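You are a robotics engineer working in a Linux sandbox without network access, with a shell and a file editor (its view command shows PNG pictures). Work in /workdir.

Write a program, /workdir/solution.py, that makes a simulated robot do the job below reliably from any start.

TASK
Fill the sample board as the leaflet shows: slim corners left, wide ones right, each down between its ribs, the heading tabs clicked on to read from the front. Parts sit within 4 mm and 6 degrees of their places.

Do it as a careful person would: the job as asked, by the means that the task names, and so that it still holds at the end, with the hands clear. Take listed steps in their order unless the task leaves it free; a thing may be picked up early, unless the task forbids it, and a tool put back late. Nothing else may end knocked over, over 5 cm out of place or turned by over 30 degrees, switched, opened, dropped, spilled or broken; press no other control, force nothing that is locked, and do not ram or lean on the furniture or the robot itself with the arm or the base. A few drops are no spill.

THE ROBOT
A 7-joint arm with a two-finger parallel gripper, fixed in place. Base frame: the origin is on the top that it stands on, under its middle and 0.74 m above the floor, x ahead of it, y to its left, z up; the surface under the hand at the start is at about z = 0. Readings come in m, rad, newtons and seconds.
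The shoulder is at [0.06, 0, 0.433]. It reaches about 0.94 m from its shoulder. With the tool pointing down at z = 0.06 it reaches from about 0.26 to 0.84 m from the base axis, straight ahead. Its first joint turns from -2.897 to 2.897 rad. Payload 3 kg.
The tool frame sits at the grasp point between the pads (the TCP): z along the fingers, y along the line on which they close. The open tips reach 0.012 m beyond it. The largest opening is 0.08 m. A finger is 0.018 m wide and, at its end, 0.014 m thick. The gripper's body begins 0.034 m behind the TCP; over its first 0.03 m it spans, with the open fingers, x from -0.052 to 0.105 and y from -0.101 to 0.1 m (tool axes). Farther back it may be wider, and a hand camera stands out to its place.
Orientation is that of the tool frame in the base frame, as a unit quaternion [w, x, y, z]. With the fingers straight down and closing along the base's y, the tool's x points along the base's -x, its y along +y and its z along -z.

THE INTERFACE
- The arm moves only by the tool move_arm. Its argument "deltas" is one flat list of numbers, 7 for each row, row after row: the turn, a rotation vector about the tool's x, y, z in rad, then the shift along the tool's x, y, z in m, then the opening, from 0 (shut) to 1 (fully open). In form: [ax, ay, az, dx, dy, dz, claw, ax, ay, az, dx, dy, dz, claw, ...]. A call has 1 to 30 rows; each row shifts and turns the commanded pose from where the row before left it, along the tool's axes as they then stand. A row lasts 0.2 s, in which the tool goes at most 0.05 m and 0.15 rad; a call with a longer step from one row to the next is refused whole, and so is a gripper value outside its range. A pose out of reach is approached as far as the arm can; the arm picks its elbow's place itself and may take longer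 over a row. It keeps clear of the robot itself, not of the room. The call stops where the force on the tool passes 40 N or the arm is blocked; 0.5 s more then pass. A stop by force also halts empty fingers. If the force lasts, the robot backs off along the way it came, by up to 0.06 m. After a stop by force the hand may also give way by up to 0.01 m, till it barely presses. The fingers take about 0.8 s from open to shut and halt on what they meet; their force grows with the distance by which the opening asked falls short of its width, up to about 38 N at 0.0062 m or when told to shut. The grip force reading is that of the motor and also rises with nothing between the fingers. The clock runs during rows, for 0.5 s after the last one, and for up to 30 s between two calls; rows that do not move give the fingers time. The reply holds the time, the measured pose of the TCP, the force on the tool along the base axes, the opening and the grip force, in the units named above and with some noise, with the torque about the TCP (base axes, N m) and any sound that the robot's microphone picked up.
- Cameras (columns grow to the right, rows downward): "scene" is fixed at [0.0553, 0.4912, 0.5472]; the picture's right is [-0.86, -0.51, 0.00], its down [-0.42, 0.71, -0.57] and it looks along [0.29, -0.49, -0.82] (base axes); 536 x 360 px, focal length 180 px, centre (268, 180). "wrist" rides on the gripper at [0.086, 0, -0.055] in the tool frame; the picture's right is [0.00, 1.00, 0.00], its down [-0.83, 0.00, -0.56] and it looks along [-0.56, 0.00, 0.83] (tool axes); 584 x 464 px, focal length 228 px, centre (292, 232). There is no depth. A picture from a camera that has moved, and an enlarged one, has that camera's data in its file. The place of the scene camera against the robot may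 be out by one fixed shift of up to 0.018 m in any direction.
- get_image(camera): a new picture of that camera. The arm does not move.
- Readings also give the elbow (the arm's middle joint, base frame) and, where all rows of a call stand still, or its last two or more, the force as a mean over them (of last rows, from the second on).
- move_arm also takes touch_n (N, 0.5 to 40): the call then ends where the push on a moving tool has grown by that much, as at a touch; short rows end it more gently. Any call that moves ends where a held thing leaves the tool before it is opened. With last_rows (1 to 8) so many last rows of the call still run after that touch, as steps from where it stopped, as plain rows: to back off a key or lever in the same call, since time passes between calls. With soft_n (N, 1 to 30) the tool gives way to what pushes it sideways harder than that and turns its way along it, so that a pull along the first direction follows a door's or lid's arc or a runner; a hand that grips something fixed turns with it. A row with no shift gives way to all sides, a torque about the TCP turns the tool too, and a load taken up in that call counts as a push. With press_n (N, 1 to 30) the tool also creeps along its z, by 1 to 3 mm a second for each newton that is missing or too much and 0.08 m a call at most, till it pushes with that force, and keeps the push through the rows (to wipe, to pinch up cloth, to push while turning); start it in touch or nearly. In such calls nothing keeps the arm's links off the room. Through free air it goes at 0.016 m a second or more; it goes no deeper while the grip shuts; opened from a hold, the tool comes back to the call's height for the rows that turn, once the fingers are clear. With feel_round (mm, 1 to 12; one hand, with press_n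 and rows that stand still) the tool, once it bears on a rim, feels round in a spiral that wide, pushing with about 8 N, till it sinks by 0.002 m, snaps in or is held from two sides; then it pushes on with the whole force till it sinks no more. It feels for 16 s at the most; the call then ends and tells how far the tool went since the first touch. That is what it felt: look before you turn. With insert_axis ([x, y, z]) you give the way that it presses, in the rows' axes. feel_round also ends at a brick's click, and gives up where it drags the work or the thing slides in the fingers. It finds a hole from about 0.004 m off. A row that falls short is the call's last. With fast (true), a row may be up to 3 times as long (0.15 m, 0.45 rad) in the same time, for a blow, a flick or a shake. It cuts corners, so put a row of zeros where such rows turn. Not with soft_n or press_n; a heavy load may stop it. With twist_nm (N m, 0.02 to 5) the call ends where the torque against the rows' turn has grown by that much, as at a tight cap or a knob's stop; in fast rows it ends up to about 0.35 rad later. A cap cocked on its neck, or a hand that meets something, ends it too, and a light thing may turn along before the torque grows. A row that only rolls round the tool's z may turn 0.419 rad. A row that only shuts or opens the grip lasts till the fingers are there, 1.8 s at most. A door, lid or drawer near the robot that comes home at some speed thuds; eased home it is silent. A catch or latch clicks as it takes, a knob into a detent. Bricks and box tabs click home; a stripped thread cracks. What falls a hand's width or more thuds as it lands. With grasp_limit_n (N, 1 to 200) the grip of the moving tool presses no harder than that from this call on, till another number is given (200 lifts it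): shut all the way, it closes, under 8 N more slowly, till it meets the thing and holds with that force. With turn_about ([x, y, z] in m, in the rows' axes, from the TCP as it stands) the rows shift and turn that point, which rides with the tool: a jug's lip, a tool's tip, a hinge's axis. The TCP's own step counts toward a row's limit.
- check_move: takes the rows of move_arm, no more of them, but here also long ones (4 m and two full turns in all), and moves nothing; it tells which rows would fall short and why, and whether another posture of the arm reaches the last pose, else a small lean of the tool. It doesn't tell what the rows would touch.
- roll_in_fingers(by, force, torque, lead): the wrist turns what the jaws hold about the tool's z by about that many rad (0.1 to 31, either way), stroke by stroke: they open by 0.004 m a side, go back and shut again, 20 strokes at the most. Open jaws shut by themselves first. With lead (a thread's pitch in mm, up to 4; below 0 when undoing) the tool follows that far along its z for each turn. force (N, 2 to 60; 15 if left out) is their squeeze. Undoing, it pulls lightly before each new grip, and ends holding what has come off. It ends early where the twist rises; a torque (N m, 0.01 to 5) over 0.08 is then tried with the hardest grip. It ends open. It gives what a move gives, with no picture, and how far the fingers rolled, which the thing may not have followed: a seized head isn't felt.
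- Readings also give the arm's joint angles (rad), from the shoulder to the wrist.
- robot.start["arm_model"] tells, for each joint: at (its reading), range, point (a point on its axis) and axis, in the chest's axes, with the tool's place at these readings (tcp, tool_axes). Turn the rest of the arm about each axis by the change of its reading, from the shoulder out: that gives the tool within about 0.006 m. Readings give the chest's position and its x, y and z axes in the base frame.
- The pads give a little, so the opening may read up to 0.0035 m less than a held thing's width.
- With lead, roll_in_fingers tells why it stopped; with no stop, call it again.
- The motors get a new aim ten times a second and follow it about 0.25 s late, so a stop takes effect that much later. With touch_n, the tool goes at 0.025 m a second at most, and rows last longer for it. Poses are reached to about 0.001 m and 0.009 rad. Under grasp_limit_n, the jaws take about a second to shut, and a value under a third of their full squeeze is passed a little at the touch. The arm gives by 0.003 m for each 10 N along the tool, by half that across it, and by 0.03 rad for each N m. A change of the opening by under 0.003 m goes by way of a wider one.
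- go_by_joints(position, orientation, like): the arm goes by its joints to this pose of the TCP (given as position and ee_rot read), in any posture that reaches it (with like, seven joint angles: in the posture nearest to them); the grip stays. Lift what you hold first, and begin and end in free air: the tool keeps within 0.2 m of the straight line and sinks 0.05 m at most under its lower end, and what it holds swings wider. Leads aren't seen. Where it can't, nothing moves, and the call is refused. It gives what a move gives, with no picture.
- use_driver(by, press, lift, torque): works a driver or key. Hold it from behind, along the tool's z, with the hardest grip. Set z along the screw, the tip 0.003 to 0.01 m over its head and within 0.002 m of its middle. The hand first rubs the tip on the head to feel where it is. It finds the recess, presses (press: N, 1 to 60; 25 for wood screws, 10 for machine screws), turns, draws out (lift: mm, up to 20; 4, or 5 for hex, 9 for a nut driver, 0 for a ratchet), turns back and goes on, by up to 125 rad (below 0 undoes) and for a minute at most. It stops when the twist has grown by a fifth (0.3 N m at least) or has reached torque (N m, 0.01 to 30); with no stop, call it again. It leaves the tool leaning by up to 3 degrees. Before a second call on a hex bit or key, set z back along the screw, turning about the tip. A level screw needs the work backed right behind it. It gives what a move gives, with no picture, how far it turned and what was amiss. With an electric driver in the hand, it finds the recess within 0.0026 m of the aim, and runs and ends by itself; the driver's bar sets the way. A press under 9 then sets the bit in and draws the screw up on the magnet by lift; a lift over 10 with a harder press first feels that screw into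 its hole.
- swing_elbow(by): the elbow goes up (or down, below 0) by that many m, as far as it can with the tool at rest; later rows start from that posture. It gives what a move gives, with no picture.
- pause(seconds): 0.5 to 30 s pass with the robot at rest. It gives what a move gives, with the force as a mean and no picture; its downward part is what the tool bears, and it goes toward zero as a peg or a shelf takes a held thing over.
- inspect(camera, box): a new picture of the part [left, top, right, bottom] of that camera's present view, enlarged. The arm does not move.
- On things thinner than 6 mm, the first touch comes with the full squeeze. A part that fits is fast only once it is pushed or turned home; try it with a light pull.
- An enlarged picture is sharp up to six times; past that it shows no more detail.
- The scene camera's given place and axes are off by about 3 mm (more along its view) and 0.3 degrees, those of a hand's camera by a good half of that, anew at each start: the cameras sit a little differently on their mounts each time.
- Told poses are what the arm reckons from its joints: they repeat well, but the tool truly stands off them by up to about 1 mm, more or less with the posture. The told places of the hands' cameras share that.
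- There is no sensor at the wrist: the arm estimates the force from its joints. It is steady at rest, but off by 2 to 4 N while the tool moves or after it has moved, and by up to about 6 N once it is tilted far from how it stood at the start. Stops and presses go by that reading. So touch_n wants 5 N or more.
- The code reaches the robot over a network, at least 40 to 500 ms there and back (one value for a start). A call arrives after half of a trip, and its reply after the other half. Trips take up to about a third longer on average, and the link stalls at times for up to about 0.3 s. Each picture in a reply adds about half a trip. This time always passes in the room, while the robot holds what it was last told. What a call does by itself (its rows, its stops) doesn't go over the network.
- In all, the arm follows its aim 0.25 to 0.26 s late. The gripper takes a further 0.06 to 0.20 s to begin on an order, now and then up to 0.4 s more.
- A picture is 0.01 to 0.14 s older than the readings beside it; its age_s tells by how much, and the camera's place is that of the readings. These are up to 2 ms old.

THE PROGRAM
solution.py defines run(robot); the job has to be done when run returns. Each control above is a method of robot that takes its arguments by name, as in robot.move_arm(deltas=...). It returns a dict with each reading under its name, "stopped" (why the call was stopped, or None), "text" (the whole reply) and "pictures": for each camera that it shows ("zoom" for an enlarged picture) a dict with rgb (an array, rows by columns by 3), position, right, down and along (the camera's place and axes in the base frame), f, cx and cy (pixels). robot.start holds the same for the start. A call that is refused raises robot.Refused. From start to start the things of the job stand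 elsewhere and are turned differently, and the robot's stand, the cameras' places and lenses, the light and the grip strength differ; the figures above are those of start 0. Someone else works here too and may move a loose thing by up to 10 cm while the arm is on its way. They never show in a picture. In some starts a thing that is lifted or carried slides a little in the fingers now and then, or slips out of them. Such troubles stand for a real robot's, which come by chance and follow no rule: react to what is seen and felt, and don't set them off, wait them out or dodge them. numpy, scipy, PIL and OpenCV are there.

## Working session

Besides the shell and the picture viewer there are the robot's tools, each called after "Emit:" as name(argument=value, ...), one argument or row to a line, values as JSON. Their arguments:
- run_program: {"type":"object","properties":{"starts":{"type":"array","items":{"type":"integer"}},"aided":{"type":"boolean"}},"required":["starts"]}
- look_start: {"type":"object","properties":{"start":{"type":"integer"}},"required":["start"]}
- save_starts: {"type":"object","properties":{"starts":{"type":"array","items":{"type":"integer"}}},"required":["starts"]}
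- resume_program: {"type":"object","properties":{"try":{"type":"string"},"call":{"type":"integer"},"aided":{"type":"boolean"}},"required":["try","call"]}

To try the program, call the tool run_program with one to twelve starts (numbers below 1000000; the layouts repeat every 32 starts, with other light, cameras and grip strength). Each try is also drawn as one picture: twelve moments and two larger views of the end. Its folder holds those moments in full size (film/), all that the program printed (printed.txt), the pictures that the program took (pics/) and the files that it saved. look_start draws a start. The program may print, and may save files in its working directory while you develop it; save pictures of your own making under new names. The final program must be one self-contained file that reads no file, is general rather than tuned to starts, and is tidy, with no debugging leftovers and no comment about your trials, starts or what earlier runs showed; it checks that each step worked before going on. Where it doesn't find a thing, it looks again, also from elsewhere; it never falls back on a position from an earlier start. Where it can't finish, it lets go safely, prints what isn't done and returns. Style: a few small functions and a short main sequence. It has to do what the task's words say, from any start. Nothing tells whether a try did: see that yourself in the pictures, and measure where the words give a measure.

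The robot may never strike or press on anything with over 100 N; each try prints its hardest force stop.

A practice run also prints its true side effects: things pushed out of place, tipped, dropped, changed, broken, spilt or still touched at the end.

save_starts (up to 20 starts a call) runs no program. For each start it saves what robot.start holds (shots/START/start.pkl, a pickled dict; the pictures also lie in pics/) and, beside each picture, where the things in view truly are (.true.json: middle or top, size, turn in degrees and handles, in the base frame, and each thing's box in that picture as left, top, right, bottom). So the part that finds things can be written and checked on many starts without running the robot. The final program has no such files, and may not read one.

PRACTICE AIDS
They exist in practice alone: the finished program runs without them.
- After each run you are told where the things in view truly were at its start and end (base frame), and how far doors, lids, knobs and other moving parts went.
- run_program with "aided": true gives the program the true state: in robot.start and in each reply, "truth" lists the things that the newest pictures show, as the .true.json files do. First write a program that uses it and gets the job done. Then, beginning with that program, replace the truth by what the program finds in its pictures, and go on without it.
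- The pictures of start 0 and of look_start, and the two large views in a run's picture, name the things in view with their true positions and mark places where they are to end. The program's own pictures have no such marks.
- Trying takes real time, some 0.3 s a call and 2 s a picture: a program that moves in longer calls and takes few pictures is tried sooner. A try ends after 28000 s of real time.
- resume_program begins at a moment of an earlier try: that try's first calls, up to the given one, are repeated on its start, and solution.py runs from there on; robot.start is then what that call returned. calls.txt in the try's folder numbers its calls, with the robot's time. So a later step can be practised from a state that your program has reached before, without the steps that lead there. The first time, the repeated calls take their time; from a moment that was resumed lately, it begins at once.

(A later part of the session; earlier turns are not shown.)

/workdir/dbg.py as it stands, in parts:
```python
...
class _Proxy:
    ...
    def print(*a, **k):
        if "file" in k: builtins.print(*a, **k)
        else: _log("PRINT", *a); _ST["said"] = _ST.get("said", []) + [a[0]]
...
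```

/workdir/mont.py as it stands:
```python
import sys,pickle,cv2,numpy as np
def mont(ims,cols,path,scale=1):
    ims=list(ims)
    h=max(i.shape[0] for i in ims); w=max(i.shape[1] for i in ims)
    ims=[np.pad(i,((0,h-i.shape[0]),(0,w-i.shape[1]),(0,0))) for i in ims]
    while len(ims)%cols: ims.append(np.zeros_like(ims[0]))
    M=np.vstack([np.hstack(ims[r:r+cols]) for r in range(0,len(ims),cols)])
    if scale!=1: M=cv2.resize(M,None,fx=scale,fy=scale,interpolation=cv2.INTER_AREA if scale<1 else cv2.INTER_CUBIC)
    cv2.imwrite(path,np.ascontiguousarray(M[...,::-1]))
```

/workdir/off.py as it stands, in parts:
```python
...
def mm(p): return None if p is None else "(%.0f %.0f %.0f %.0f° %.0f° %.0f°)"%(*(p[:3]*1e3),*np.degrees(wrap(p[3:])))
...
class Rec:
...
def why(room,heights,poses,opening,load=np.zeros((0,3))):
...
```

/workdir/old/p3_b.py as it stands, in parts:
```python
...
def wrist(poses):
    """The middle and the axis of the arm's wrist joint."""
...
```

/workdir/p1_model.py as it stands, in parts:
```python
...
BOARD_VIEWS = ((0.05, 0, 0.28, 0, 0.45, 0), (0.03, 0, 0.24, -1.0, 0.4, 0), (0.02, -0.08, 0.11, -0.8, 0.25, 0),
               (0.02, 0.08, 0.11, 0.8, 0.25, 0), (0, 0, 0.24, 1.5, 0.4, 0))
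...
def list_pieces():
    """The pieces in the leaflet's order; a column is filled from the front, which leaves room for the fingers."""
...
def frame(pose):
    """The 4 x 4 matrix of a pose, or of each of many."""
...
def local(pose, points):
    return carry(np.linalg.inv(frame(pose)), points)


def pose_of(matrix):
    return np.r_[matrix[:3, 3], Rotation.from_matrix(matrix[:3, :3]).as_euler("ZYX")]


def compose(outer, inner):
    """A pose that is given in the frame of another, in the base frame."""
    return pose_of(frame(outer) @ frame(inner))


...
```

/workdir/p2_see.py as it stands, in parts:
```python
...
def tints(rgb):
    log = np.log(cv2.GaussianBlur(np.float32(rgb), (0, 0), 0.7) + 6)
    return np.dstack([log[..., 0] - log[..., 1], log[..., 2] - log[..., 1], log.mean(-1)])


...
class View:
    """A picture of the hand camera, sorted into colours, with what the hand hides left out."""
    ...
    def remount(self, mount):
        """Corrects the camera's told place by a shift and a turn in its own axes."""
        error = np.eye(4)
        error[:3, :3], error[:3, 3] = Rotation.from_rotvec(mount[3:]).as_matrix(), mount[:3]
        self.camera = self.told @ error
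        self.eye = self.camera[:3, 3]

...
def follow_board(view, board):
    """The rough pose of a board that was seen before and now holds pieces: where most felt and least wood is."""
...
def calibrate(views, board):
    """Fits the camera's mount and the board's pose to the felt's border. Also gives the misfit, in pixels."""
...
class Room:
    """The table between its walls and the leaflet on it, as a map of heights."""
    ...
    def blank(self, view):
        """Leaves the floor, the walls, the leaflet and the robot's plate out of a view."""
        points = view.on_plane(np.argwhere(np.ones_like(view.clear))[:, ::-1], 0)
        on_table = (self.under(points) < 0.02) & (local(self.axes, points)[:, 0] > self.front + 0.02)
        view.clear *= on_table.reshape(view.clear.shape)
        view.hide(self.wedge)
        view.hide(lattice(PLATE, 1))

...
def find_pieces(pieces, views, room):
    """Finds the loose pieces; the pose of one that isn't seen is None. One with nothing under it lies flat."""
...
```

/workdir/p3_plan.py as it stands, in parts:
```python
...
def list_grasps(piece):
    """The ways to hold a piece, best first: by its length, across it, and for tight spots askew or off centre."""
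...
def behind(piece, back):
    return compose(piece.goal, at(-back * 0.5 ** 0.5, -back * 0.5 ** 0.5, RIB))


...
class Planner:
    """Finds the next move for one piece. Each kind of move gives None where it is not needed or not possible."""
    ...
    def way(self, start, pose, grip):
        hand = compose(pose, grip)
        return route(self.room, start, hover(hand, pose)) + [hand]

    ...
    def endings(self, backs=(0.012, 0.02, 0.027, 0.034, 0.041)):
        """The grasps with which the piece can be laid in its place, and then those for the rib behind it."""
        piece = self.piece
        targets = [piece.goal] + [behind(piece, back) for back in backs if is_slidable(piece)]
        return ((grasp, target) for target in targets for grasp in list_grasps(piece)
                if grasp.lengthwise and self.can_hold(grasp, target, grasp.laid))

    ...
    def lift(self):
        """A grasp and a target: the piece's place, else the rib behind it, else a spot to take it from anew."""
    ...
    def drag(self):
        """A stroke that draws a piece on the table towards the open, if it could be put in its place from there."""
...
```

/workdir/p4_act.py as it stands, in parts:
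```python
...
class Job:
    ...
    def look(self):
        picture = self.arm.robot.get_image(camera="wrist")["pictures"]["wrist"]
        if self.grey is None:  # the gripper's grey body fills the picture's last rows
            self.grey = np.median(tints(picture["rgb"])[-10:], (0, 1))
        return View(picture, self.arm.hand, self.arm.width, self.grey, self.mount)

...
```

View /workdir/v/a.png

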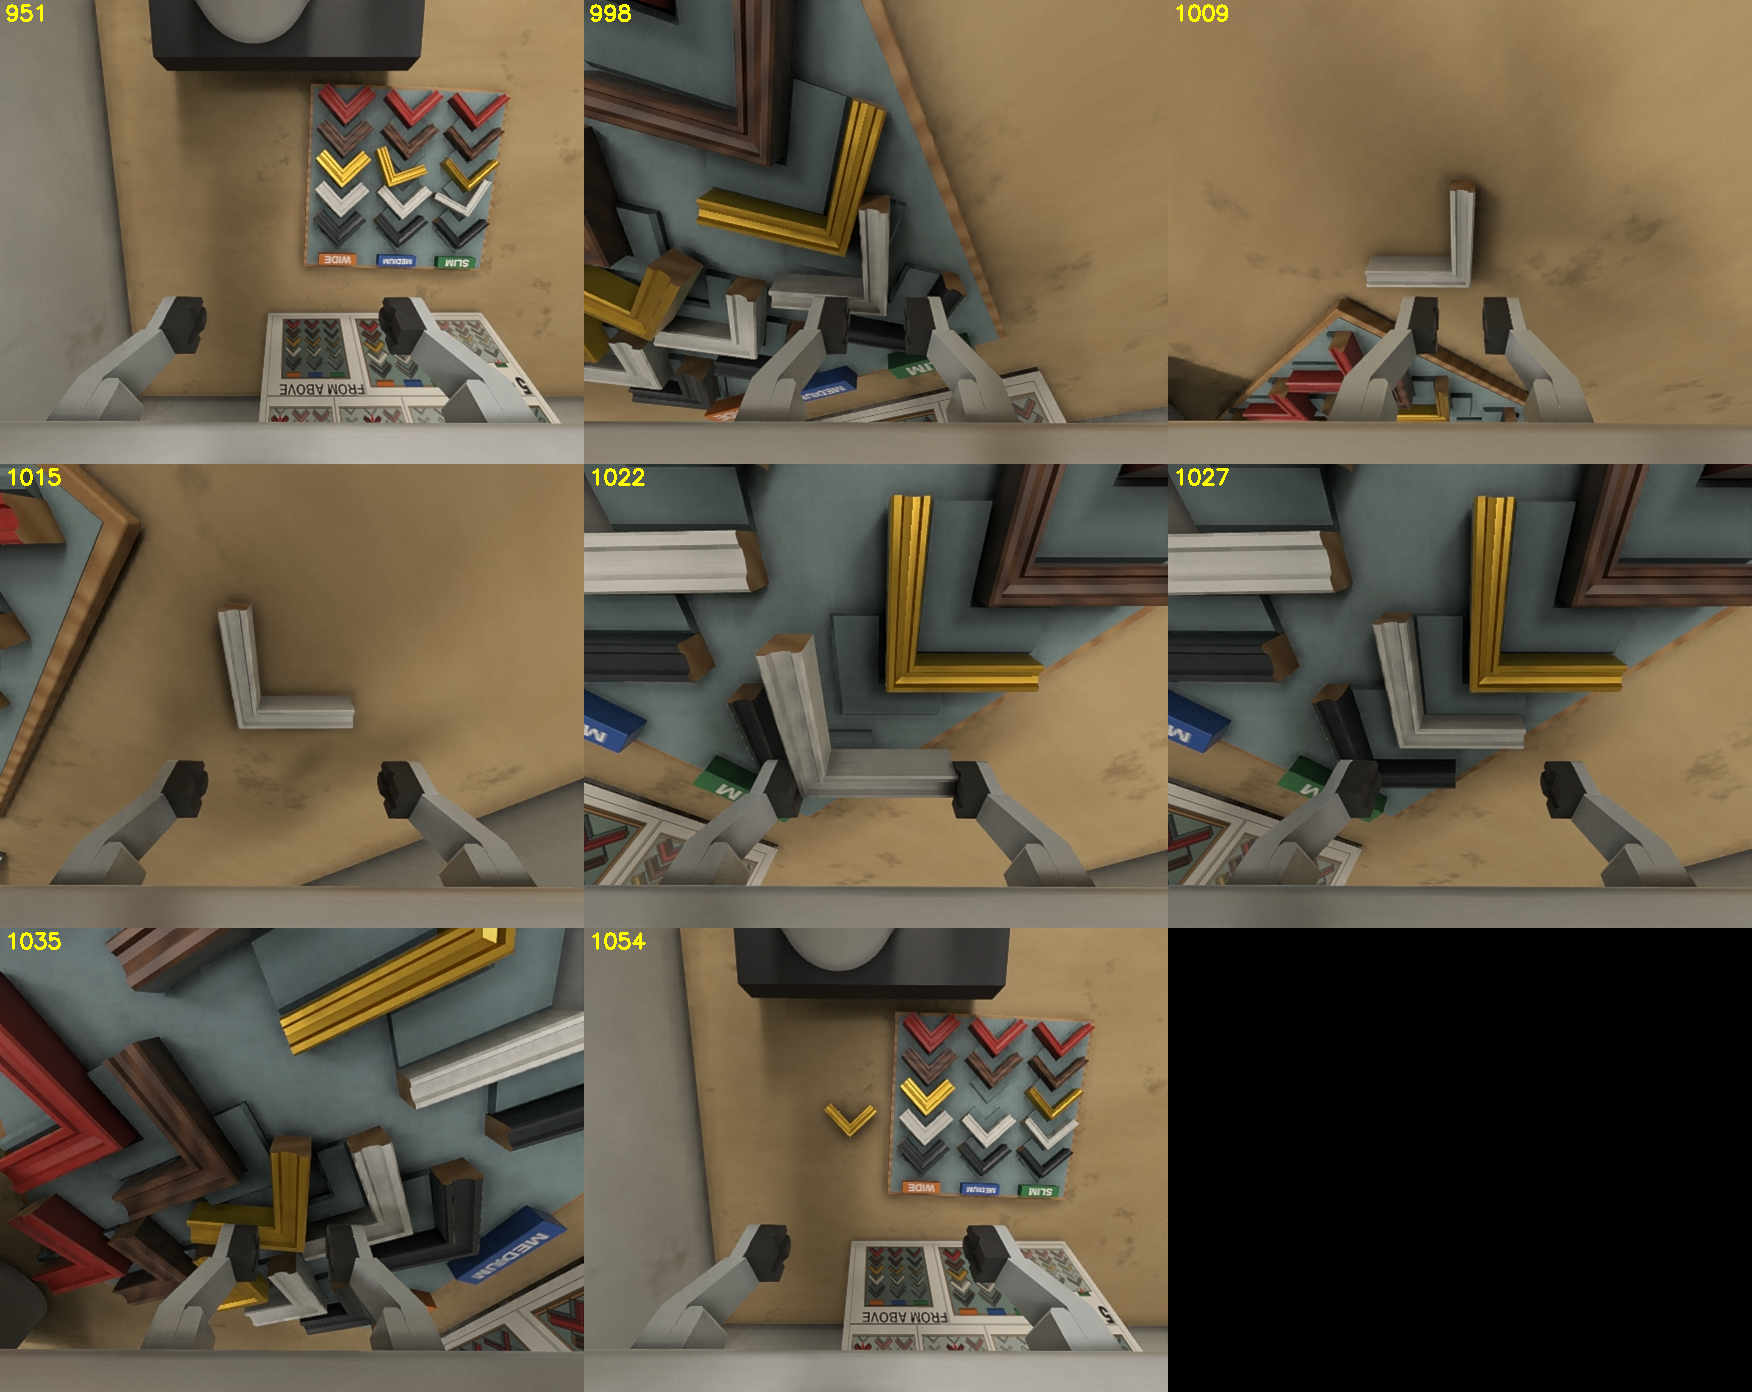

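```bash
cd /workdir && cat > fj.py <<'E'
from off import *
import json
from PIL import Image
L=Rec(33,85).looks[1]; told=lambda J: np.r_[np.transpose([J[k] for k in ('right','down','along','position')]),[[0,0,0,1]]]
C=np.linalg.inv(told(L['picture']))@L['hand']
def files(run,s): return [f for f in sorted(glob.glob(f'runs/{run:03d}_start{s}/pics/*wrist.png'),key=lambda f:int(f.split('/')[-1].split('_')[0])) if not f.endswith('000_wrist.png')]
def load(fs,grey=None):
    Js=[dict(json.load(open(f[:-3]+'json')),rgb=np.array(Image.open(f).convert('RGB'))) for f in fs]
    grey=np.median(tints(Js[0]['rgb'])[-10:],(0,1)); V=[View(J,told(J)@C,.08,grey,np.zeros(6)) for J in Js]
    board=pose_of(told(Js[1])@C@np.linalg.inv(frame(BOARD_VIEWS[0])))*(1,1,0,1,0,0); board=follow_board(V[0],board)
    m,board,mis=calibrate(V[:6],board)
    for v in V: v.remount(m)
    room=Room(V,board)
    for v in V: room.blank(v)
    return Js,V,board,room
E
cat > t80.py <<'E'
from fj import *
fs=files(57,4813); Js,V,b,room=load(fs[-10:]); P=list_pieces()
for p in P: p.goal=compose(b,p.slot); p.seated=p.name!='medium gold corner'
find_pieces(P,V,room); g=[p for p in P if not p.seated][0]; print(g.name,mm(g.pose),g.lie,mm(g.goal))
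pickle.dump((room,P),open('/tmp/j80.pkl','wb'))
start=compose(b,BOARD_VIEWS[0]); pl=Planner(room,P,g,start,[])
print('endings',[(mm(a.pose),mm(t)) for a,t in pl.endings()])
print('lift',pl.lift(),'drag',pl.drag())
for gr in list_grasps(g):
    if gr.lengthwise:
        print(mm(gr.pose),[why(room,pl.others,pl.way(start,t,gr.laid)[-3:],gr.opening,local(gr.held,pl.rim))[:44] for t in (g.goal,behind(g,.012),behind(g,.027))])
E
python3 t80.py; sed -n 1,140p p1_model.py
```

```text
medium gold corner (348 2 0 134° 0° 0°) up (314 243 14 133° 0° 0°)
endings []
lift None drag None
(33 8 18 -90° 0° 0°) ['fing2 3/4 [0.315 0.216 0.02 ] h=0.033', 'fing0 3/4 [0.267 0.306 0.025] h=0.033', 'fing2 3/4 [0.339 0.219 0.025] h=0.033']
(8 33 18 -180° 0° 0°) ['fing0 4/5 [0.316 0.27  0.02 ] h=0.033', 'fing0 4/5 [0.322 0.263 0.025] h=0.033', 'fing0 3/4 [0.333 0.259 0.025] h=0.033']
(33 8 18 90° 0° 0°) ['fing0 3/4 [0.328 0.228 0.02 ] h=0.033', 'fing0 3/4 [0.334 0.235 0.025] h=0.033', 'fing0 3/4 [0.345 0.238 0.025] h=0.033']
(8 33 18 -0° 0° 0°) ['fing2 4/5 [0.329 0.257 0.02 ] h=0.033', 'fing0 4/5 [0.263 0.183 0.025] h=0.033', 'fing2 3/4 [0.352 0.253 0.025] h=0.033']
(33 4 18 -90° 0° 0°) ['fing2 3/4 [0.318 0.219 0.02 ] h=0.033', 'fing0 3/4 [0.27  0.309 0.025] h=0.033', 'fing2 3/4 [0.342 0.222 0.025] h=0.033']
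(4 33 18 -180° 0° 0°) ['fing0 4/5 [0.32  0.266 0.02 ] h=0.033', 'fing0 4/5 [0.325 0.26  0.025] h=0.033', 'fing0 3/4 [0.336 0.256 0.025] h=0.033']
(33 7 20 -90° 17° 0°) ['fing2 3/4 [0.326 0.227 0.02 ] h=0.033', 'fing2 3/4 [0.338 0.226 0.025] h=0.033', 'fing2 3/4 [0.35  0.229 0.025] h=0.033']
(7 33 20 -180° 17° 0°) ['fing0 4/5 [0.327 0.258 0.02 ] h=0.033', 'fing0 4/5 [0.333 0.251 0.025] h=0.033', 'fing0 3/4 [0.344 0.248 0.025] h=0.033']
(33 10 20 90° 17° 0°) ['fing0 3/4 [0.316 0.217 0.02 ] h=0.033', 'fing0 3/4 [0.322 0.224 0.025] h=0.033', 'fing0 3/4 [0.334 0.227 0.025] h=0.033']
(10 33 20 -0° 17° 0°) ['fing2 4/5 [0.318 0.268 0.02 ] h=0.033', 'fing0 4/5 [0.264 0.182 0.03 ] h=0.033', 'fing2 3/4 [0.342 0.264 0.025] h=0.033']
(33 2 20 -90° 17° 0°) ['fing2 3/4 [0.33 0.23 0.02] h=0.033', 'fing0 3/4 [0.268 0.307 0.025] h=0.033', 'fing2 3/4 [0.353 0.233 0.025] h=0.033']
(2 33 20 -180° 17° 0°) ['fing0 4/5 [0.33  0.255 0.02 ] h=0.033', 'fing0 4/5 [0.336 0.248 0.025] h=0.033', 'fing0 3/4 [0.347 0.245 0.025] h=0.033']
(33 5 21 -90° 32° 0°) ['fing2 3/4 [0.325 0.225 0.02 ] h=0.033', 'fing2 3/4 [0.337 0.225 0.025] h=0.033', 'fing2 3/4 [0.349 0.228 0.025] h=0.033']
(5 33 21 -180° 32° 0°) ['fing0 4/5 [0.326 0.26  0.02 ] h=0.033', 'fing0 4/5 [0.331 0.253 0.025] h=0.033', 'fing0 3/4 [0.343 0.249 0.025] h=0.033']
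(33 12 21 90° 32° 0°) ['fing0 3/4 [0.318 0.219 0.02 ] h=0.033', 'fing0 3/4 [0.324 0.225 0.025] h=0.033', 'fing0 3/4 [0.336 0.228 0.025] h=0.033']
(12 33 21 -0° 32° 0°) ['fing2 4/5 [0.32  0.266 0.02 ] h=0.033', 'fing2 4/5 [0.332 0.266 0.025] h=0.033', 'fing2 3/4 [0.343 0.262 0.025] h=0.033']
(33 1 21 -90° 32° 0°) ['fing2 3/4 [0.328 0.228 0.02 ] h=0.033', 'fing0 3/4 [0.267 0.306 0.025] h=0.033', 'fing2 3/4 [0.352 0.231 0.025] h=0.033']
(1 33 21 -180° 32° 0°) ['fing0 4/5 [0.329 0.257 0.02 ] h=0.033', 'fing0 4/5 [0.334 0.25  0.025] h=0.033', 'fing0 3/4 [0.346 0.246 0.025] h=0.033']
(33 10 20 -90° -14° 0°) ['fing2 3/4 [0.316 0.217 0.02 ] h=0.033', 'fing0 3/4 [0.267 0.307 0.029] h=0.033', 'fing2 3/4 [0.34  0.22  0.025] h=0.033']
(10 33 20 -180° -14° 0°) ['fing0 4/5 [0.318 0.268 0.02 ] h=0.033', 'fing0 4/5 [0.323 0.262 0.025] h=0.033', 'fing0 3/4 [0.334 0.258 0.025] h=0.033']
(33 7 20 90° -14° 0°) ['fing0 3/4 [0.327 0.227 0.02 ] h=0.033', 'fing0 3/4 [0.332 0.234 0.025] h=0.033', 'fing0 3/4 [0.344 0.237 0.025] h=0.033']
(7 33 20 -0° -14° 0°) ['fing2 4/5 [0.328 0.258 0.02 ] h=0.033', 'fing0 4/5 [0.263 0.183 0.03 ] h=0.033', 'fing2 3/4 [0.351 0.254 0.025] h=0.033']
(33 5 20 -90° -14° 0°) ['fing2 3/4 [0.319 0.22  0.02 ] h=0.033', 'fing0 3/4 [0.266 0.306 0.028] h=0.033', 'fing2 3/4 [0.343 0.223 0.025] h=0.033']
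(5 33 20 -180° -14° 0°) ['fing0 4/5 [0.321 0.265 0.02 ] h=0.033', 'fing0 4/5 [0.326 0.258 0.025] h=0.033', 'fing0 3/4 [0.338 0.255 0.025] h=0.033']
(33 5 21 -90° 40° 0°) ['fing2 3/4 [0.324 0.224 0.02 ] h=0.033', 'fing0 3/4 [0.267 0.306 0.032] h=0.033', 'fing2 3/4 [0.347 0.227 0.025] h=0.033']
(5 33 21 -180° 40° 0°) ['fing0 4/5 [0.325 0.261 0.02 ] h=0.033', 'fing0 4/5 [0.33  0.254 0.025] h=0.033', 'fing0 3/4 [0.342 0.251 0.025] h=0.033']
(33 12 21 90° 40° 0°) ['fing0 3/4 [0.319 0.22  0.02 ] h=0.033', 'fing0 3/4 [0.325 0.227 0.025] h=0.033', 'fing0 3/4 [0.337 0.229 0.025] h=0.033']
(12 33 21 -0° 40° 0°) ['hand0 4/5 plate', 'fing2 4/5 [0.329 0.262 0.025] h=0.033', 'fing2 3/4 [0.344 0.261 0.025] h=0.033']
(33 0 21 -90° 40° 0°) ['fing0 3/4 [0.267 0.305 0.031] h=0.033', 'fing0 3/4 [0.268 0.307 0.029] h=0.033', 'fing2 3/4 [0.351 0.23  0.025] h=0.033']
(0 33 21 -180° 40° 0°) ['fing0 4/5 [0.328 0.258 0.02 ] h=0.033', 'fing0 4/5 [0.333 0.251 0.025] h=0.033', 'fing0 3/4 [0.345 0.247 0.025] h=0.033']
(33 4 21 -90° 46° 0°) ['hand1 3/4 [0.327 0.326 0.027] h=0.033', 'hand1 3/4 [0.339 0.325 0.032] h=0.033', 'hand1 3/4 [0.366 0.312 0.032] h=0.033']
(4 33 21 -180° 46° 0°) ['hand1 4/5 [0.322 0.16  0.027] h=0.033', 'hand1 4/5 [0.334 0.159 0.032] h=0.033', 'hand1 3/4 [0.362 0.171 0.032] h=0.033']
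(33 13 21 90° 46° 0°) ['hand1 3/4 [0.218 0.223 0.027] h=0.033', 'hand1 3/4 [0.23  0.222 0.032] h=0.033', 'fing0 3/4 [0.337 0.23  0.025] h=0.033']
(13 33 21 -0° 46° 0°) ['hand0 4/5 plate', 'hand1 4/5 [0.231 0.268 0.032] h=0.033', 'fing2 3/4 [0.345 0.261 0.025] h=0.033']
(33 -0 21 -90° 46° 0°) ['hand1 3/4 [0.33  0.329 0.027] h=0.033', 'hand1 3/4 [0.342 0.328 0.032] h=0.033', 'hand1 3/4 [0.369 0.315 0.032] h=0.033']
(-0 33 21 -180° 46° 0°) ['hand1 4/5 [0.325 0.156 0.027] h=0.033', 'hand1 4/5 [0.337 0.156 0.032] h=0.033', 'hand1 3/4 [0.365 0.168 0.032] h=0.033']
"""Fills the corner sample board. The hand camera finds the board, the room and the pieces;
each piece is then picked, checked in the hand, put in its place and checked again."""
from copy import copy
from dataclasses import dataclass, replace
from functools import cache, partial
from itertools import islice, product

import cv2
import numpy as np
from scipy.optimize import least_squares, linear_sum_assignment
from scipy.spatial.transform import Rotation

# Lengths are in m. A pose is (x, y, z, yaw, pitch, roll). The board's frame has x to the back and y to the left.
FELT_HALF, FELT_Z, RIM, RIB = np.array([0.1525, 0.162]), 0.014, 0.006, 0.005
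COLUMNS = (("slim", 0.012, 0.108, "green"), ("medium", 0.017, 0.0, "blue"), ("wide", 0.022, -0.108, "orange"))
ROWS = (("red", -0.0894), ("brown", -0.0387), ("gold", 0.012), ("white", 0.0627), ("black", 0.1134))
TAB_COLOURS = [column[3] for column in COLUMNS]
LEG, THICKNESS, TAB_LENGTH, TAB_WIDTH, TAB_HEIGHT = 0.066, 0.017, 0.068, 0.020, 0.013
PEG_ROW, PEG_SPAN = 0.1402, 0.049
LETTERING = {"SLIM": (0.041, 0.013), "MEDIUM": (0.051, 0.010), "WIDE": (0.047, 0.0135)}
LEAFLET_HEIGHT, LEAFLET_DEPTH = 0.265, 0.193

# Where the hand looks from, in the board's frame.
BOARD_VIEWS = ((0.05, 0, 0.28, 0, 0.45, 0), (0.03, 0, 0.24, -1.0, 0.4, 0), (0.02, -0.08, 0.11, -0.8, 0.25, 0),
               (0.02, 0.08, 0.11, 0.8, 0.25, 0), (0, 0, 0.24, 1.5, 0.4, 0))
TABLE_VIEWS = ((-0.02, 0.28, 0.26, 0, 0.5, 0), (0.17, 0.28, 0.28, 0, 0.25, 0),
               (0.17, -0.28, 0.28, 0, 0.25, 0), (0, -0.28, 0.26, 0, 0.5, 0))

SHOULDER = np.array([0.06, 0.0, 0.433])
UPPER_ARM, FOREARM, ELBOW_OFFSET, WRIST_OFFSET, HAND_LENGTH = 0.316, 0.384, 0.0825, 0.088, 0.207
JOINT_RANGE = np.array([(-2.8, 2.8), (-1.7, 1.7), (-2.8, 2.8), (0.4, 2.92), (-2.8, 2.8), (-0.5, 3.0), (-3.61, 2.04)])
FLIP = np.diag([-1.0, 1.0, -1.0, 1.0])  # from the hand's frame (z up the fingers, camera at -x) to the tool's
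PLATE = ((-0.15, 0.146), (-0.13, 0.217), (0.07, 0.10))
HAND = (((-0.022, 0.022), (-0.104, 0.104), (0.034, 0.105)),   # body
        ((-0.112, 0.055), (-0.018, 0.018), (0.045, 0.085)),   # camera and bracket
        ((-0.045, 0.045), (-0.045, 0.045), (0.105, 0.290)),   # flange
        ((-0.070, 0.0), (-0.070, 0.0), (0.110, 0.155)))       # handle

# Each colour is a line from sheen to shade: log red/green, log blue/green, log brightness against the ground.
SHADES = {"table": ((0.15, -0.29, 0.3), (0.15, -0.29, -0.9)),
          "felt": ((-0.12, 0.01, 0.3), (-0.14, 0.0, -0.8)),
          "black": ((-0.03, 0.02, -0.2), (-0.03, 0.01, -1.8)),
          "white": ((0.0, -0.02, 0.9), (0.0, -0.02, 0.1)),
          "gold": ((0.03, -0.5, 0.5), (0.25, -1.2, -0.5)),
          "brown": ((0.14, -0.06, -0.1), (0.38, -0.3, -1.0)),
          "red": ((0.43, 0.0, 0.1), (1.2, -0.1, -0.8)),
          "green": ((-0.3, -0.15, 0.0), (-0.9, -0.4, -0.8)),
          "blue": ((-0.25, 0.3, 0.0), (-0.7, 0.7, -0.8)),
          "orange": ((0.38, -0.33, 0.2), (0.7, -1.0, -0.7))}
LOOKALIKES = {"black": ("white",), "white": ("black", "brown")}  # what sheen and shade make of these, close by


@dataclass(eq=False)
class Piece:
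    """A corner (origin at its outer apex, legs along x and y) or a tab (origin in its middle, x along its text)."""
    name: str
    colour: str
    width: float
    outline: np.ndarray  # a row for each side, anticlockwise: start x, start y, height, whether it is painted
    slot: np.ndarray     # its place in the board's frame
    text: str = ""
    goal: np.ndarray = None
    pose: np.ndarray = None
    lie: str = "up"      # or "over", or "standing": then the pose is the middle of the lower leg, x along it
    pushes: int = 0      # since it was last lifted
    seated: bool = False


def slab(half_x, half_y, height):
    return np.array([(u * half_x, v * half_y, height, 1) for u, v in ((-1, -1), (1, -1), (1, 1), (-1, 1))])


def list_pieces():
    """The pieces in the leaflet's order; a column is filled from the front, which leaves room for the fingers."""
    corners, tabs = [], []
    block = slab(TAB_LENGTH / 2, TAB_WIDTH / 2, TAB_HEIGHT)
    for size, w, y, tab_colour in COLUMNS:
        vee = np.array([(0, 0, 0.0166, 1), (LEG, 0, 0.015, 0), (LEG, w, 0.015, 1),
                        (w, w, 0.015, 1), (w, LEG, 0.015, 0), (0, LEG, 0.0166, 1)])
        for colour, x in ROWS:
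            corners.append(Piece(f"{size} {colour} corner", colour, w, vee, at(x, y, FELT_Z, 0.75 * np.pi)))
        pegs = at(PEG_ROW, y, FELT_Z, -np.pi / 2)
        tabs.append(Piece(f"{size} tab", tab_colour, TAB_WIDTH, block, pegs, size.upper()))
    return corners + tabs


# ---------------------------------------------------------------- geometry

def at(x=0.0, y=0.0, z=0.0, yaw=0.0, pitch=0.0, roll=0.0):
    return np.array([x, y, z, yaw, pitch, roll], float)


def frame(pose):
    """The 4 x 4 matrix of a pose, or of each of many."""
    pose = np.asarray(pose, float)
    matrix = np.zeros(pose.shape[:-1] + (4, 4))
    matrix[..., :3, :3] = Rotation.from_euler("ZYX", pose[..., 3:]).as_matrix()
    matrix[..., :3, 3], matrix[..., 3, 3] = pose[..., :3], 1
    return matrix


def carry(matrix, points):
    return points @ np.swapaxes(matrix[..., :3, :3], -1, -2) + matrix[..., None, :3, 3]


def local(pose, points):
    return carry(np.linalg.inv(frame(pose)), points)


def pose_of(matrix):
    return np.r_[matrix[:3, 3], Rotation.from_matrix(matrix[:3, :3]).as_euler("ZYX")]


def compose(outer, inner):
    """A pose that is given in the frame of another, in the base frame."""
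    return pose_of(frame(outer) @ frame(inner))


def wrap(angle):
    return (angle + np.pi) % (2 * np.pi) - np.pi


def dot(a, b):
    return (a * b).sum(-1, keepdims=True)


def angle(a, b, axis):
    """The turn about an axis from one direction to another."""
    return np.arctan2(dot(np.cross(a, b), axis), dot(a, b))


def bearing(point):
    return np.arctan2(point[1] - SHOULDER[1], point[0] - SHOULDER[0])


def up(pose, height):
    return pose + at(z=height)


def top_of(piece, pose):
```

```bash
cd /workdir && python3 - <<'E'
from fj import *
fs=files(57,4813); calls=[l.split() for l in open('runs/057_start4813/calls.txt')]; gi=[c for c in calls if c[3]=='get_image']
print(len(fs),len(gi))
ims=[]
for f,c in zip(fs,gi):
    if 1000<float(c[1])<1350:
        im=cv2.resize(np.array(Image.open(f).convert('RGB')),None,fx=.5,fy=.5,interpolation=cv2.INTER_AREA); cv2.putText(im,f.split('/')[-1].split('_')[0]+' c'+c[0]+' '+c[1],(5,15),0,.5,(255,255,0),1); ims.append(im)
mont(ims,6,'v/a.png')
E
```

```text
167 167
```

View /workdir/v/a.png

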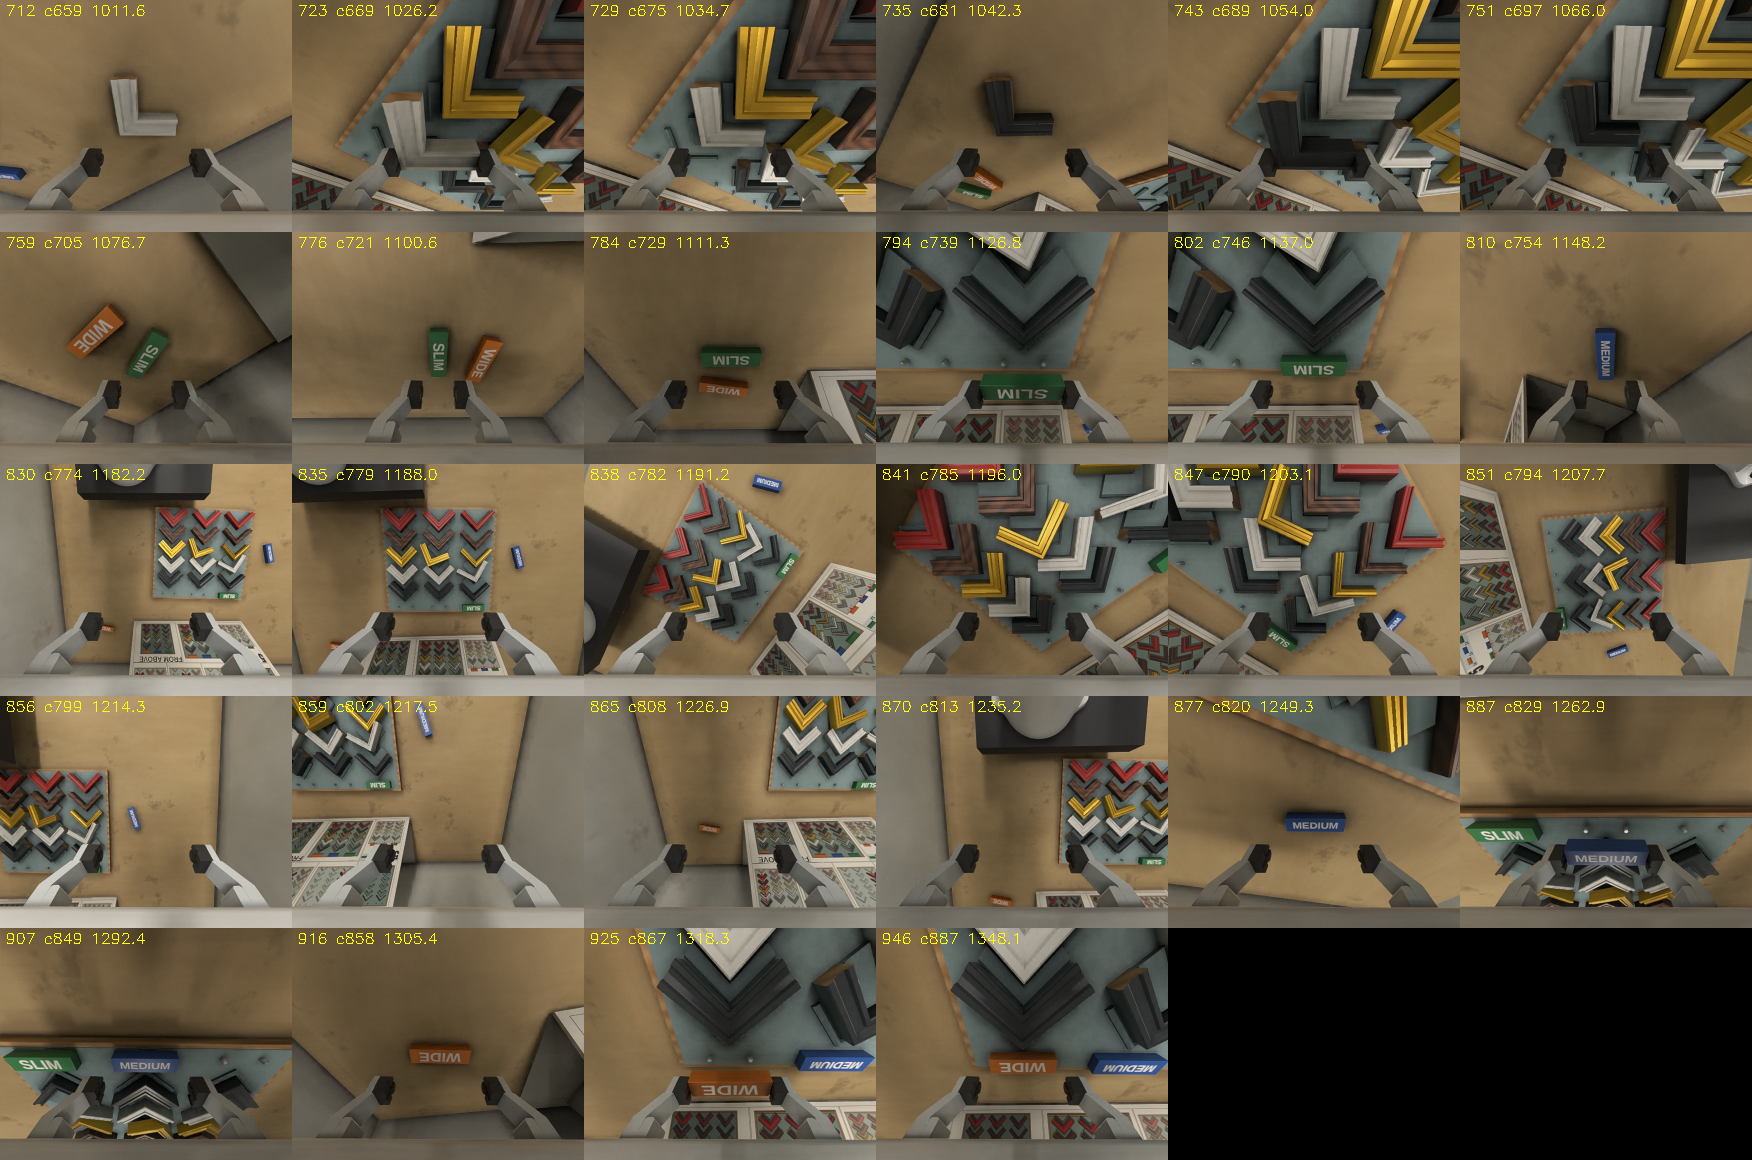

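```bash
cd /workdir && sed -n 746,776p runs/057_start4813/calls.txt | tr '\n' ';'; echo; ls runs/057_start4813/film; cat dbg.py; ls x_*.py
```

```text
746 1137.0 s get_image;747 1138.8 s go_by_joints;748 1140.3 s move_arm;749 1142.0 s go_by_joints;750 1143.8 s go_by_joints;751 1145.0 s go_by_joints;752 1146.3 s go_by_joints;753 1147.9 s go_by_joints;754 1148.2 s get_image;755 1150.9 s move_arm;756 1152.3 s move_arm;757 1153.8 s move_arm;758 1155.3 s go_by_joints;759 1156.7 s go_by_joints;760 1157.9 s go_by_joints;761 1159.9 s go_by_joints;762 1162.0 s go_by_joints;763 1164.0 s go_by_joints;764 1166.0 s go_by_joints;765 1168.0 s go_by_joints;766 1170.5 s go_by_joints;767 1171.4 s move_arm;768 1173.2 s move_arm;769 1175.5 s go_by_joints;770 1177.7 s go_by_joints;771 1179.4 s go_by_joints;772 1180.9 s go_by_joints;773 1182.0 s go_by_joints;774 1182.2 s get_image;775 1183.9 s go_by_joints;776 1185.3 s go_by_joints;
00_0s.png
01_44s.png
02_102s.png
03_161s.png
04_274s.png
05_395s.png
06_604s.png
07_788s.png
08_973s.png
09_1199s.png
10_1402s.png
11_1686s.png


# ======== dev only
import pickle as _pk, time as _t, traceback as _tb
_CAP = 1800
_LOG = open("log.txt", "w"); _REC = []; _ST = {"truth": None, "n": 0, "pic": 0}
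def _log(*a): print(f"[{_ST['n']}]", *a, file=_LOG, flush=True)
def _mm(p): return None if p is None else "(%.1f %.1f %.1f %.1f°" % (p[0]*1e3, p[1]*1e3, p[2]*1e3, np.degrees(wrap(p[3]))) + (" %.0f° %.0f°)" % tuple(np.degrees(p[4:])) if np.abs(p[4:]).max() > .008 else ")")
def _true(piece):
    name = piece.colour + " heading tab" if piece.text else piece.name + " sample"
    for t in _ST["truth"] or []:
        if t["name"] == name:
            a = np.radians(t["yaw"] + 90); c = np.array(t["centre"]); tilt = np.radians(t["tilt"])
            if piece.text: return at(c[0], c[1], c[2] - .007, wrap(a - np.pi / 2), tilt)
            return at(*(c[:2] + np.array([np.cos(a), np.sin(a)]) * (.0467 + .707 * piece.width) / 2), c[2] - .009, wrap(a + .75 * np.pi), tilt)
def _side(out):
    b = bearing(out["position"]); return (np.array(out["elbow"]) - SHOULDER) @ [-np.sin(b), np.cos(b), 0]
class _Proxy:
    def __init__(s, r): s.r = r; s.start = r.start; s.Refused = r.Refused
    def __getattr__(s, k):
        def f(**kw):
            _ST["n"] += 1
            _ST["k"] = k
            if _ST["n"] > _CAP: raise RuntimeError("call cap")
            try: out = getattr(s.r, k)(**kw)
            except s.Refused as e: _log("REFUSED", k, str(e)[:150]); raise
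            if "like" in kw and np.abs(np.array(kw["like"]) - out["joint angles"]).max() > .25: _log("POSTURE", np.round(kw["like"], 2), np.round(out["joint angles"], 2))
            if k in ("get_image", "inspect"): _ST["truth"] = out.get("truth"); _ST["pic"] += 1; _ST["last"] = out["pictures"]
            elif k == "check_move":
                if "every row is in reach" not in out["text"]: _log("  check:", out["text"][:150].replace("\n", " "))
            else:
                extra = [l for l in out["text"].split("\n") if not l.startswith(("clock", "position", "ee_rot", "wrist_force", "ft_torque", "gripper_width", "grip_force", "joint angles", "elbow", "chest", "mean force", "joints allow", "head pan", "hardest press", "stops so far", "stopped in"))]
                _log(" ", k, len(kw.get("deltas", [])) // 7, {a: b for a, b in kw.items() if a not in ("deltas", "insert_axis", "position", "orientation", "like")} or "", np.round(np.array(out["position"]) * 1e3, 1).tolist(), "w%.1f" % (out["gripper_width"] * 1e3), "F", np.round(out["wrist_force"]).tolist(), "q4 %.2f side %.0f t%.0f" % (out["joint angles"][3], _side(out) * 1e3, out["clock"]), (out["stopped"] or "").split(";")[0], " ".join(extra)[:260])
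                if "leant" in out["text"] or "thud" in out["text"]: _log("ALERT", " ".join(extra)[:200])
            return out
        return f
def _wrap(owner, name, after):
    old = owner[name] if isinstance(owner, dict) else getattr(owner, name)
    def new(*a, **k):
        out = old(*a, **k); after(out, *a, **k); return out
    if isinstance(owner, dict): owner[name] = new
    else: setattr(owner, name, new)
_G = globals()
def _a_fit(out, *a): _ST["score"] = out[1]; _ST["fit"] = out[0]
_wrap(_G, "fit", _a_fit)
def _a_refit(out, piece, view, start, spread, steps, place=frame):
    M = place(_ST["fit"][None])[0]; e = pose_of(M); T = _true(piece)
    _log("refit" if place is frame else "held ", piece.name, "pic", _ST["pic"], "score %.2f" % _ST["score"], "moved", _mm(_ST["fit"] - start), "err", None if T is None else _mm(e - T), "true-goal", None if T is None or piece.goal is None or np.linalg.norm(T[:2] - piece.goal[:2]) > .06 else _mm(T - piece.goal))
    _REC.append(dict(kind="refit", pic=_ST["pic"], piece=piece.name, start=start, fit=_ST["fit"], M=M, M0=place(start[None])[0], true=T, held=place is not frame, score=_ST["score"]))
_wrap(_G, "refit", _a_refit)
def _a_look(out, job): _REC.append(dict(kind="look", pic=_ST["pic"], picture=dict(_ST["last"]["wrist"], rgb=np.uint8(_ST["last"]["wrist"]["rgb"])), hand=job.arm.hand, width=job.arm.width, truth=_ST["truth"]))
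_wrap(Job, "look", _a_look)
for _n in ("lift", "turn"): _wrap(Planner, _n, lambda out, pl, _n=_n: (_n == "turn") == (pl.piece.lie == "over") and _log("CHOOSE", pl.piece.name, pl.piece.lie, "at", _mm(pl.piece.pose), *(("grasp", _mm(out[0].pose), "w", out[0].width, "to", "goal" if out[1] is pl.piece.goal else _mm(out[1])) if out else ("NO WAY",))))
_wrap(Planner, "stroke", lambda out, pl, *a: _log("CHOOSE stroke", pl.piece.name, "at", _mm(pl.piece.pose), *((_mm(out[0]), _mm(out[1]), out[2]) if out else ("NO WAY",))))
_wrap(Job, "seat", lambda out, job, p, hand: _log("SEAT", p.name, out, _mm(job.arm.pose - hand), job.arm.clicked))
def _a_find(out, job, *a, **k):
    _ST["job"] = job
    _REC.append(dict(kind="survey", pic=_ST["pic"], mount=job.mount, board=job.room.board, poses=[p.pose for p in job.pieces], seated=[p.seated for p in job.pieces]))
    _log("FOUND", "; ".join(f"{p.name[:-7] if not p.text else p.name}:{'=' if p.seated else _mm(p.pose)}{'' if p.lie == 'up' else p.lie}" for p in job.pieces))
_wrap(Job, "survey", _a_find)
_wrap(_G, "calibrate", lambda out, *a: _log("CAL", np.round(out[0] * 1e3, 1), _mm(out[1]), round(out[2], 3)))
_wrap(Arm, "hop", lambda out, arm, room, pose: None if "go_by_joints" == _ST.get("k") else _log("  ROWS instead of joints", _ST.get("refused"))) 
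_wrap(Planner, "tipping_way", lambda out, pl, pose, sides: pose is pl.piece.pose and _log("CHOOSE topple", pl.piece.name, "at", _mm(pl.piece.pose), *((_mm(out[1]), _mm(out[2])) if out else ("NO WAY",))))
_wrap(Planner, "tow", lambda out, pl, home: out and _log("CHOOSE tow stroke", pl.piece.name, *((_mm(out[0]), _mm(out[1])) if out else ("NO WAY",))))
_wrap(Planner, "slide", lambda out, pl: lies_behind(pl.piece) and _log("CHOOSE slide", pl.piece.name, "at", _mm(pl.piece.pose), *((_mm(out[0]), _mm(out[1])) if out else ("NO WAY",))))
_wrap(Job, "recheck", lambda out, job, p, e: p.lie == "up" or _log("LIE", p.name, p.lie))
_run = run
def run(robot):
    global print
    import builtins
    def print(*a, **k):
        if "file" in k: builtins.print(*a, **k)
        else: _log("PRINT", *a); _ST["said"] = _ST.get("said", []) + [a[0]]
    t0 = _t.process_time()
    try: _run(_Proxy(robot))
    except Exception: _log(_tb.format_exc()); print(_tb.format_exc()[-400:])
    import resource; _log("cpu", _t.process_time() - t0, "MB", resource.getrusage(0).ru_maxrss >> 10)
    builtins.print(len(_ST.get("said", [])), "prints; last:", _ST.get("said", [""])[-1])
    job = _ST.get("job")
    if job: _pk.dump(dict(rec=_REC, grey=job.grey, mount=job.mount, board=job.room.board), open("rec.pkl", "wb"))
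x_elbow.py
x_grip.py
x_mixed.py
x_offsets.py
x_push.py
x_skew.py
x_survey.py
x_sv.py
x_sw.py
x_tow.py
x_turn.py
```

```bash
cd /workdir && cp solution.py old/final_4.py && for i in 1_model 2_see 3_plan 4_act; do cp p$i.py old/p${i}_l.py; done; cat > solution.py <<'E'
def run(robot):
    print(robot.start["text"])
    robot.get_image(camera="scene"); robot.get_image(camera="wrist")
E
```

```text
(no output)
```

Emit:
resume_program(
  try="057_start4813",
  call=766,
  aided=true,
)

```text
start 4813: the program ran to its end; ended at 1171 s after 2 calls; force stops 1, the hardest at 40 N; side effects: none; picture: runs/058_start4813/film.png
truly, at the start (base frame, m): sample board middle [0.303, 0.242, 0.011], turned -91.0 degrees; slim black corner sample middle [0.223, -0.014, 0.009], turned -95.0 degrees; slim white corner sample middle [0.373, 0.486, 0.009], turned -92.0 degrees; slim gold corner sample middle [0.335, -0.16, 0.009], turned -111.0 degrees; slim brown corner sample middle [0.278, 0.607, 0.009], turned -66.0 degrees; slim red corner sample middle [0.443, 0.483, 0.009], turned -87.0 degrees; medium black corner sample middle [0.228, -0.148, 0.009], turned -81.0 degrees; medium white corner sample middle [0.279, 0.483, 0.009], turned -98.0 degrees; medium gold corner sample middle [0.441, 0.607, 0.009], turned -90.0 degrees; medium brown corner sample middle [0.441, -0.016, 0.009], turned -89.0 degrees; medium red corner sample middle [0.371, -0.013, 0.009], turned -94.0 degrees; wide black corner sample middle [0.443, -0.174, 0.009], turned -88.0 degrees; wide white corner sample middle [0.369, 0.608, 0.009], turned -92.0 degrees; wide gold corner sample middle [0.509, -0.017, 0.009], turned -87.0 degrees; wide brown corner sample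 middle [0.533, 0.651, 0.009], turned -108.0 degrees; wide red corner sample middle [0.522, 0.497, 0.009], turned -91.0 degrees
truly, at the end (base frame, m): sample board middle [0.302, 0.245, 0.011], turned -91.0 degrees; slim black corner sample middle [0.391, 0.35, 0.023], turned -91.0 degrees; slim white corner sample middle [0.334, 0.346, 0.027], turned -73.0 degrees; slim gold corner sample middle [0.289, 0.354, 0.023], turned -91.0 degrees; slim brown corner sample middle [0.238, 0.354, 0.023], turned -91.0 degrees; slim red corner sample middle [0.187, 0.356, 0.023], turned -91.0 degrees; medium black corner sample middle [0.386, 0.243, 0.023], turned -92.0 degrees; medium white corner sample middle [0.336, 0.244, 0.023], turned -90.0 degrees; medium gold corner sample middle [0.284, 0.226, 0.027], turned -115.0 degrees; medium brown corner sample middle [0.235, 0.246, 0.023], turned -91.0 degrees; medium red corner sample middle [0.183, 0.248, 0.023], turned -92.0 degrees; wide white corner sample middle [0.332, 0.136, 0.023], turned -91.0 degrees; wide gold corner sample middle [0.281, 0.136, 0.023], turned -91.0 degrees; wide brown corner sample middle [0.23, 0.138, 0.023], turned -91.0 degrees; wide red corner sample middle [0.179, 0.139, 0.023], turned -92.0 degrees; green heading tab middle [0.444, 0.35, 0.021], turned -91.0 degrees
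clock: 1170.5
position: [0.2754, 0.482, 0.0759]
ee_rot: [-0.002, 0.936, 0.353, 0.0]
wrist_force: [-0.2, -0.7, 0.6]
ft_torque: [0.19, -0.21, 0.07]
gripper_width: 0.0
grip_force: 29.0
joint angles: [1.134, 0.661, 0.012, 2.215, -0.016, 0.264, -2.702]
elbow: [0.1679, 0.2351, 0.632]
chest position: [-0.0002, 0.0001, 0.433]
chest axes: [[1.0, 0.0, 0.0], [0.0, 1.0, 0.0], [0.0, 0.0, 1.0]]
stops so far: 1, the hardest at 40 N
stopped: the held thing left the tool; the commanded pose is now the measured one
```

Emit:
resume_program(
  try="057_start4813",
  call=761,
  aided=true,
)

```text
start 4813: the program ran to its end; ended at 1161 s after 2 calls; force stops 1, the hardest at 40 N; side effects: sb tab1 is still touched; picture: runs/059_start4813/film.png
truly, at the start (base frame, m): sample board middle [0.303, 0.242, 0.011], turned -91.0 degrees; slim black corner sample middle [0.223, -0.014, 0.009], turned -95.0 degrees; slim white corner sample middle [0.373, 0.486, 0.009], turned -92.0 degrees; slim gold corner sample middle [0.335, -0.16, 0.009], turned -111.0 degrees; slim brown corner sample middle [0.278, 0.607, 0.009], turned -66.0 degrees; slim red corner sample middle [0.443, 0.483, 0.009], turned -87.0 degrees; medium black corner sample middle [0.228, -0.148, 0.009], turned -81.0 degrees; medium white corner sample middle [0.279, 0.483, 0.009], turned -98.0 degrees; medium gold corner sample middle [0.441, 0.607, 0.009], turned -90.0 degrees; medium brown corner sample middle [0.441, -0.016, 0.009], turned -89.0 degrees; medium red corner sample middle [0.371, -0.013, 0.009], turned -94.0 degrees; wide black corner sample middle [0.443, -0.174, 0.009], turned -88.0 degrees; wide white corner sample middle [0.369, 0.608, 0.009], turned -92.0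 degrees; wide gold corner sample middle [0.509, -0.017, 0.009], turned -87.0 degrees; wide brown corner sample middle [0.533, 0.651, 0.009], turned -108.0 degrees; wide red corner sample middle [0.522, 0.497, 0.009], turned -91.0 degrees
truly, at the end (base frame, m): sample board middle [0.302, 0.245, 0.011], turned -91.0 degrees; slim black corner sample middle [0.391, 0.35, 0.023], turned -91.0 degrees; slim white corner sample middle [0.334, 0.346, 0.027], turned -73.0 degrees; slim gold corner sample middle [0.289, 0.354, 0.023], turned -91.0 degrees; slim brown corner sample middle [0.238, 0.354, 0.023], turned -91.0 degrees; slim red corner sample middle [0.187, 0.356, 0.023], turned -91.0 degrees; medium black corner sample middle [0.386, 0.243, 0.023], turned -92.0 degrees; medium white corner sample middle [0.336, 0.244, 0.023], turned -90.0 degrees; medium gold corner sample middle [0.284, 0.226, 0.027], turned -115.0 degrees; medium brown corner sample middle [0.235, 0.246, 0.023], turned -91.0 degrees; medium red corner sample middle [0.183, 0.248, 0.023], turned -92.0 degrees; wide brown corner sample middle [0.23, 0.138, 0.023], turned -91.0 degrees; wide red corner sample middle [0.179, 0.139, 0.023], turned -92.0 degrees; green heading tab middle [0.444, 0.35, 0.021], turned -91.0 degrees; blue heading tab middle [0.421, 0.51, 0.066], turned -11.0 degrees; sample board leaflet middle [0.648, 0.213, 0.133], turned -90.0 degrees
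clock: 1159.9
position: [0.4227, 0.5092, 0.0761]
ee_rot: [0.001, 0.098, 0.995, -0.001]
wrist_force: [0.9, 0.3, -0.2]
ft_torque: [0.04, 0.07, 0.04]
gripper_width: 0.0191
grip_force: 42.0
joint angles: [0.958, 0.826, -0.005, 1.841, 0.005, 0.476, 1.145]
elbow: [0.2259, 0.2351, 0.587]
chest position: [-0.0002, 0.0001, 0.433]
chest axes: [[1.0, 0.0, 0.0], [0.0, 1.0, 0.0], [0.0, 0.0, 1.0]]
stops so far: 1, the hardest at 40 N
```

```bash
cd /workdir && python3 - <<'E'
from fj import *
ims=[]
for n in [751,794,802]:
    im=np.array(Image.open(f'runs/057_start4813/pics/{n}_wrist.png').convert('RGB')); cv2.putText(im,str(n),(5,20),0,.7,(255,255,0),2); ims.append(im)
mont(ims,3,'v/a.png')
fs=files(57,4813)
for n in [743,751,759,776,784,794,802,810]:
    J=json.load(open(f'runs/057_start4813/pics/{n}_wrist.json')); print(n,mm(pose_of(told(J)@C)))
E
sed -n 697,746p runs/057_start4813/calls.txt | sed 's/go_by_joints/j/;s/move_arm/M/;s/get_image/I/' | tr '\n' ';'
```

```text
743 (384 150 60 44° -0° 0°)
751 (384 151 58 44° -0° 0°)
759 (644 -103 57 -51° 0° 0°)
776 (527 -100 65 -91° 0° 0°)
784 (527 -101 57 -1° -0° 0°)
794 (445 350 57 -1° -0° 0°)
802 (445 350 56 -1° -0° -0°)
810 (631 511 56 -58° -0° 0°)
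697 1066.0 s I;698 1067.9 s j;699 1069.2 s M;700 1070.8 s j;701 1072.6 s j;702 1073.8 s j;703 1075.1 s j;704 1076.5 s j;705 1076.7 s I;706 1079.5 s M;707 1082.6 s M;708 1083.6 s M;709 1085.0 s M;710 1086.4 s M;711 1087.7 s j;712 1089.0 s j;713 1090.3 s j;714 1092.3 s j;715 1093.5 s j;716 1094.6 s j;717 1096.6 s M;718 1097.8 s M;719 1099.0 s M;720 1100.3 s M;721 1100.6 s I;722 1102.1 s j;723 1103.3 s j;724 1104.8 s M;725 1106.8 s j;726 1108.8 s j;727 1109.9 s j;728 1111.1 s j;729 1111.3 s I;730 1114.1 s M;731 1116.0 s M;732 1117.3 s M;733 1118.5 s j;734 1119.6 s j;735 1121.8 s j;736 1123.3 s j;737 1124.8 s j;738 1126.6 s j;739 1126.8 s I;740 1128.6 s M;741 1131.0 s M;742 1132.5 s M;743 1134.6 s M;744 1135.8 s M;745 1136.7 s M;746 1137.0 s I;
```

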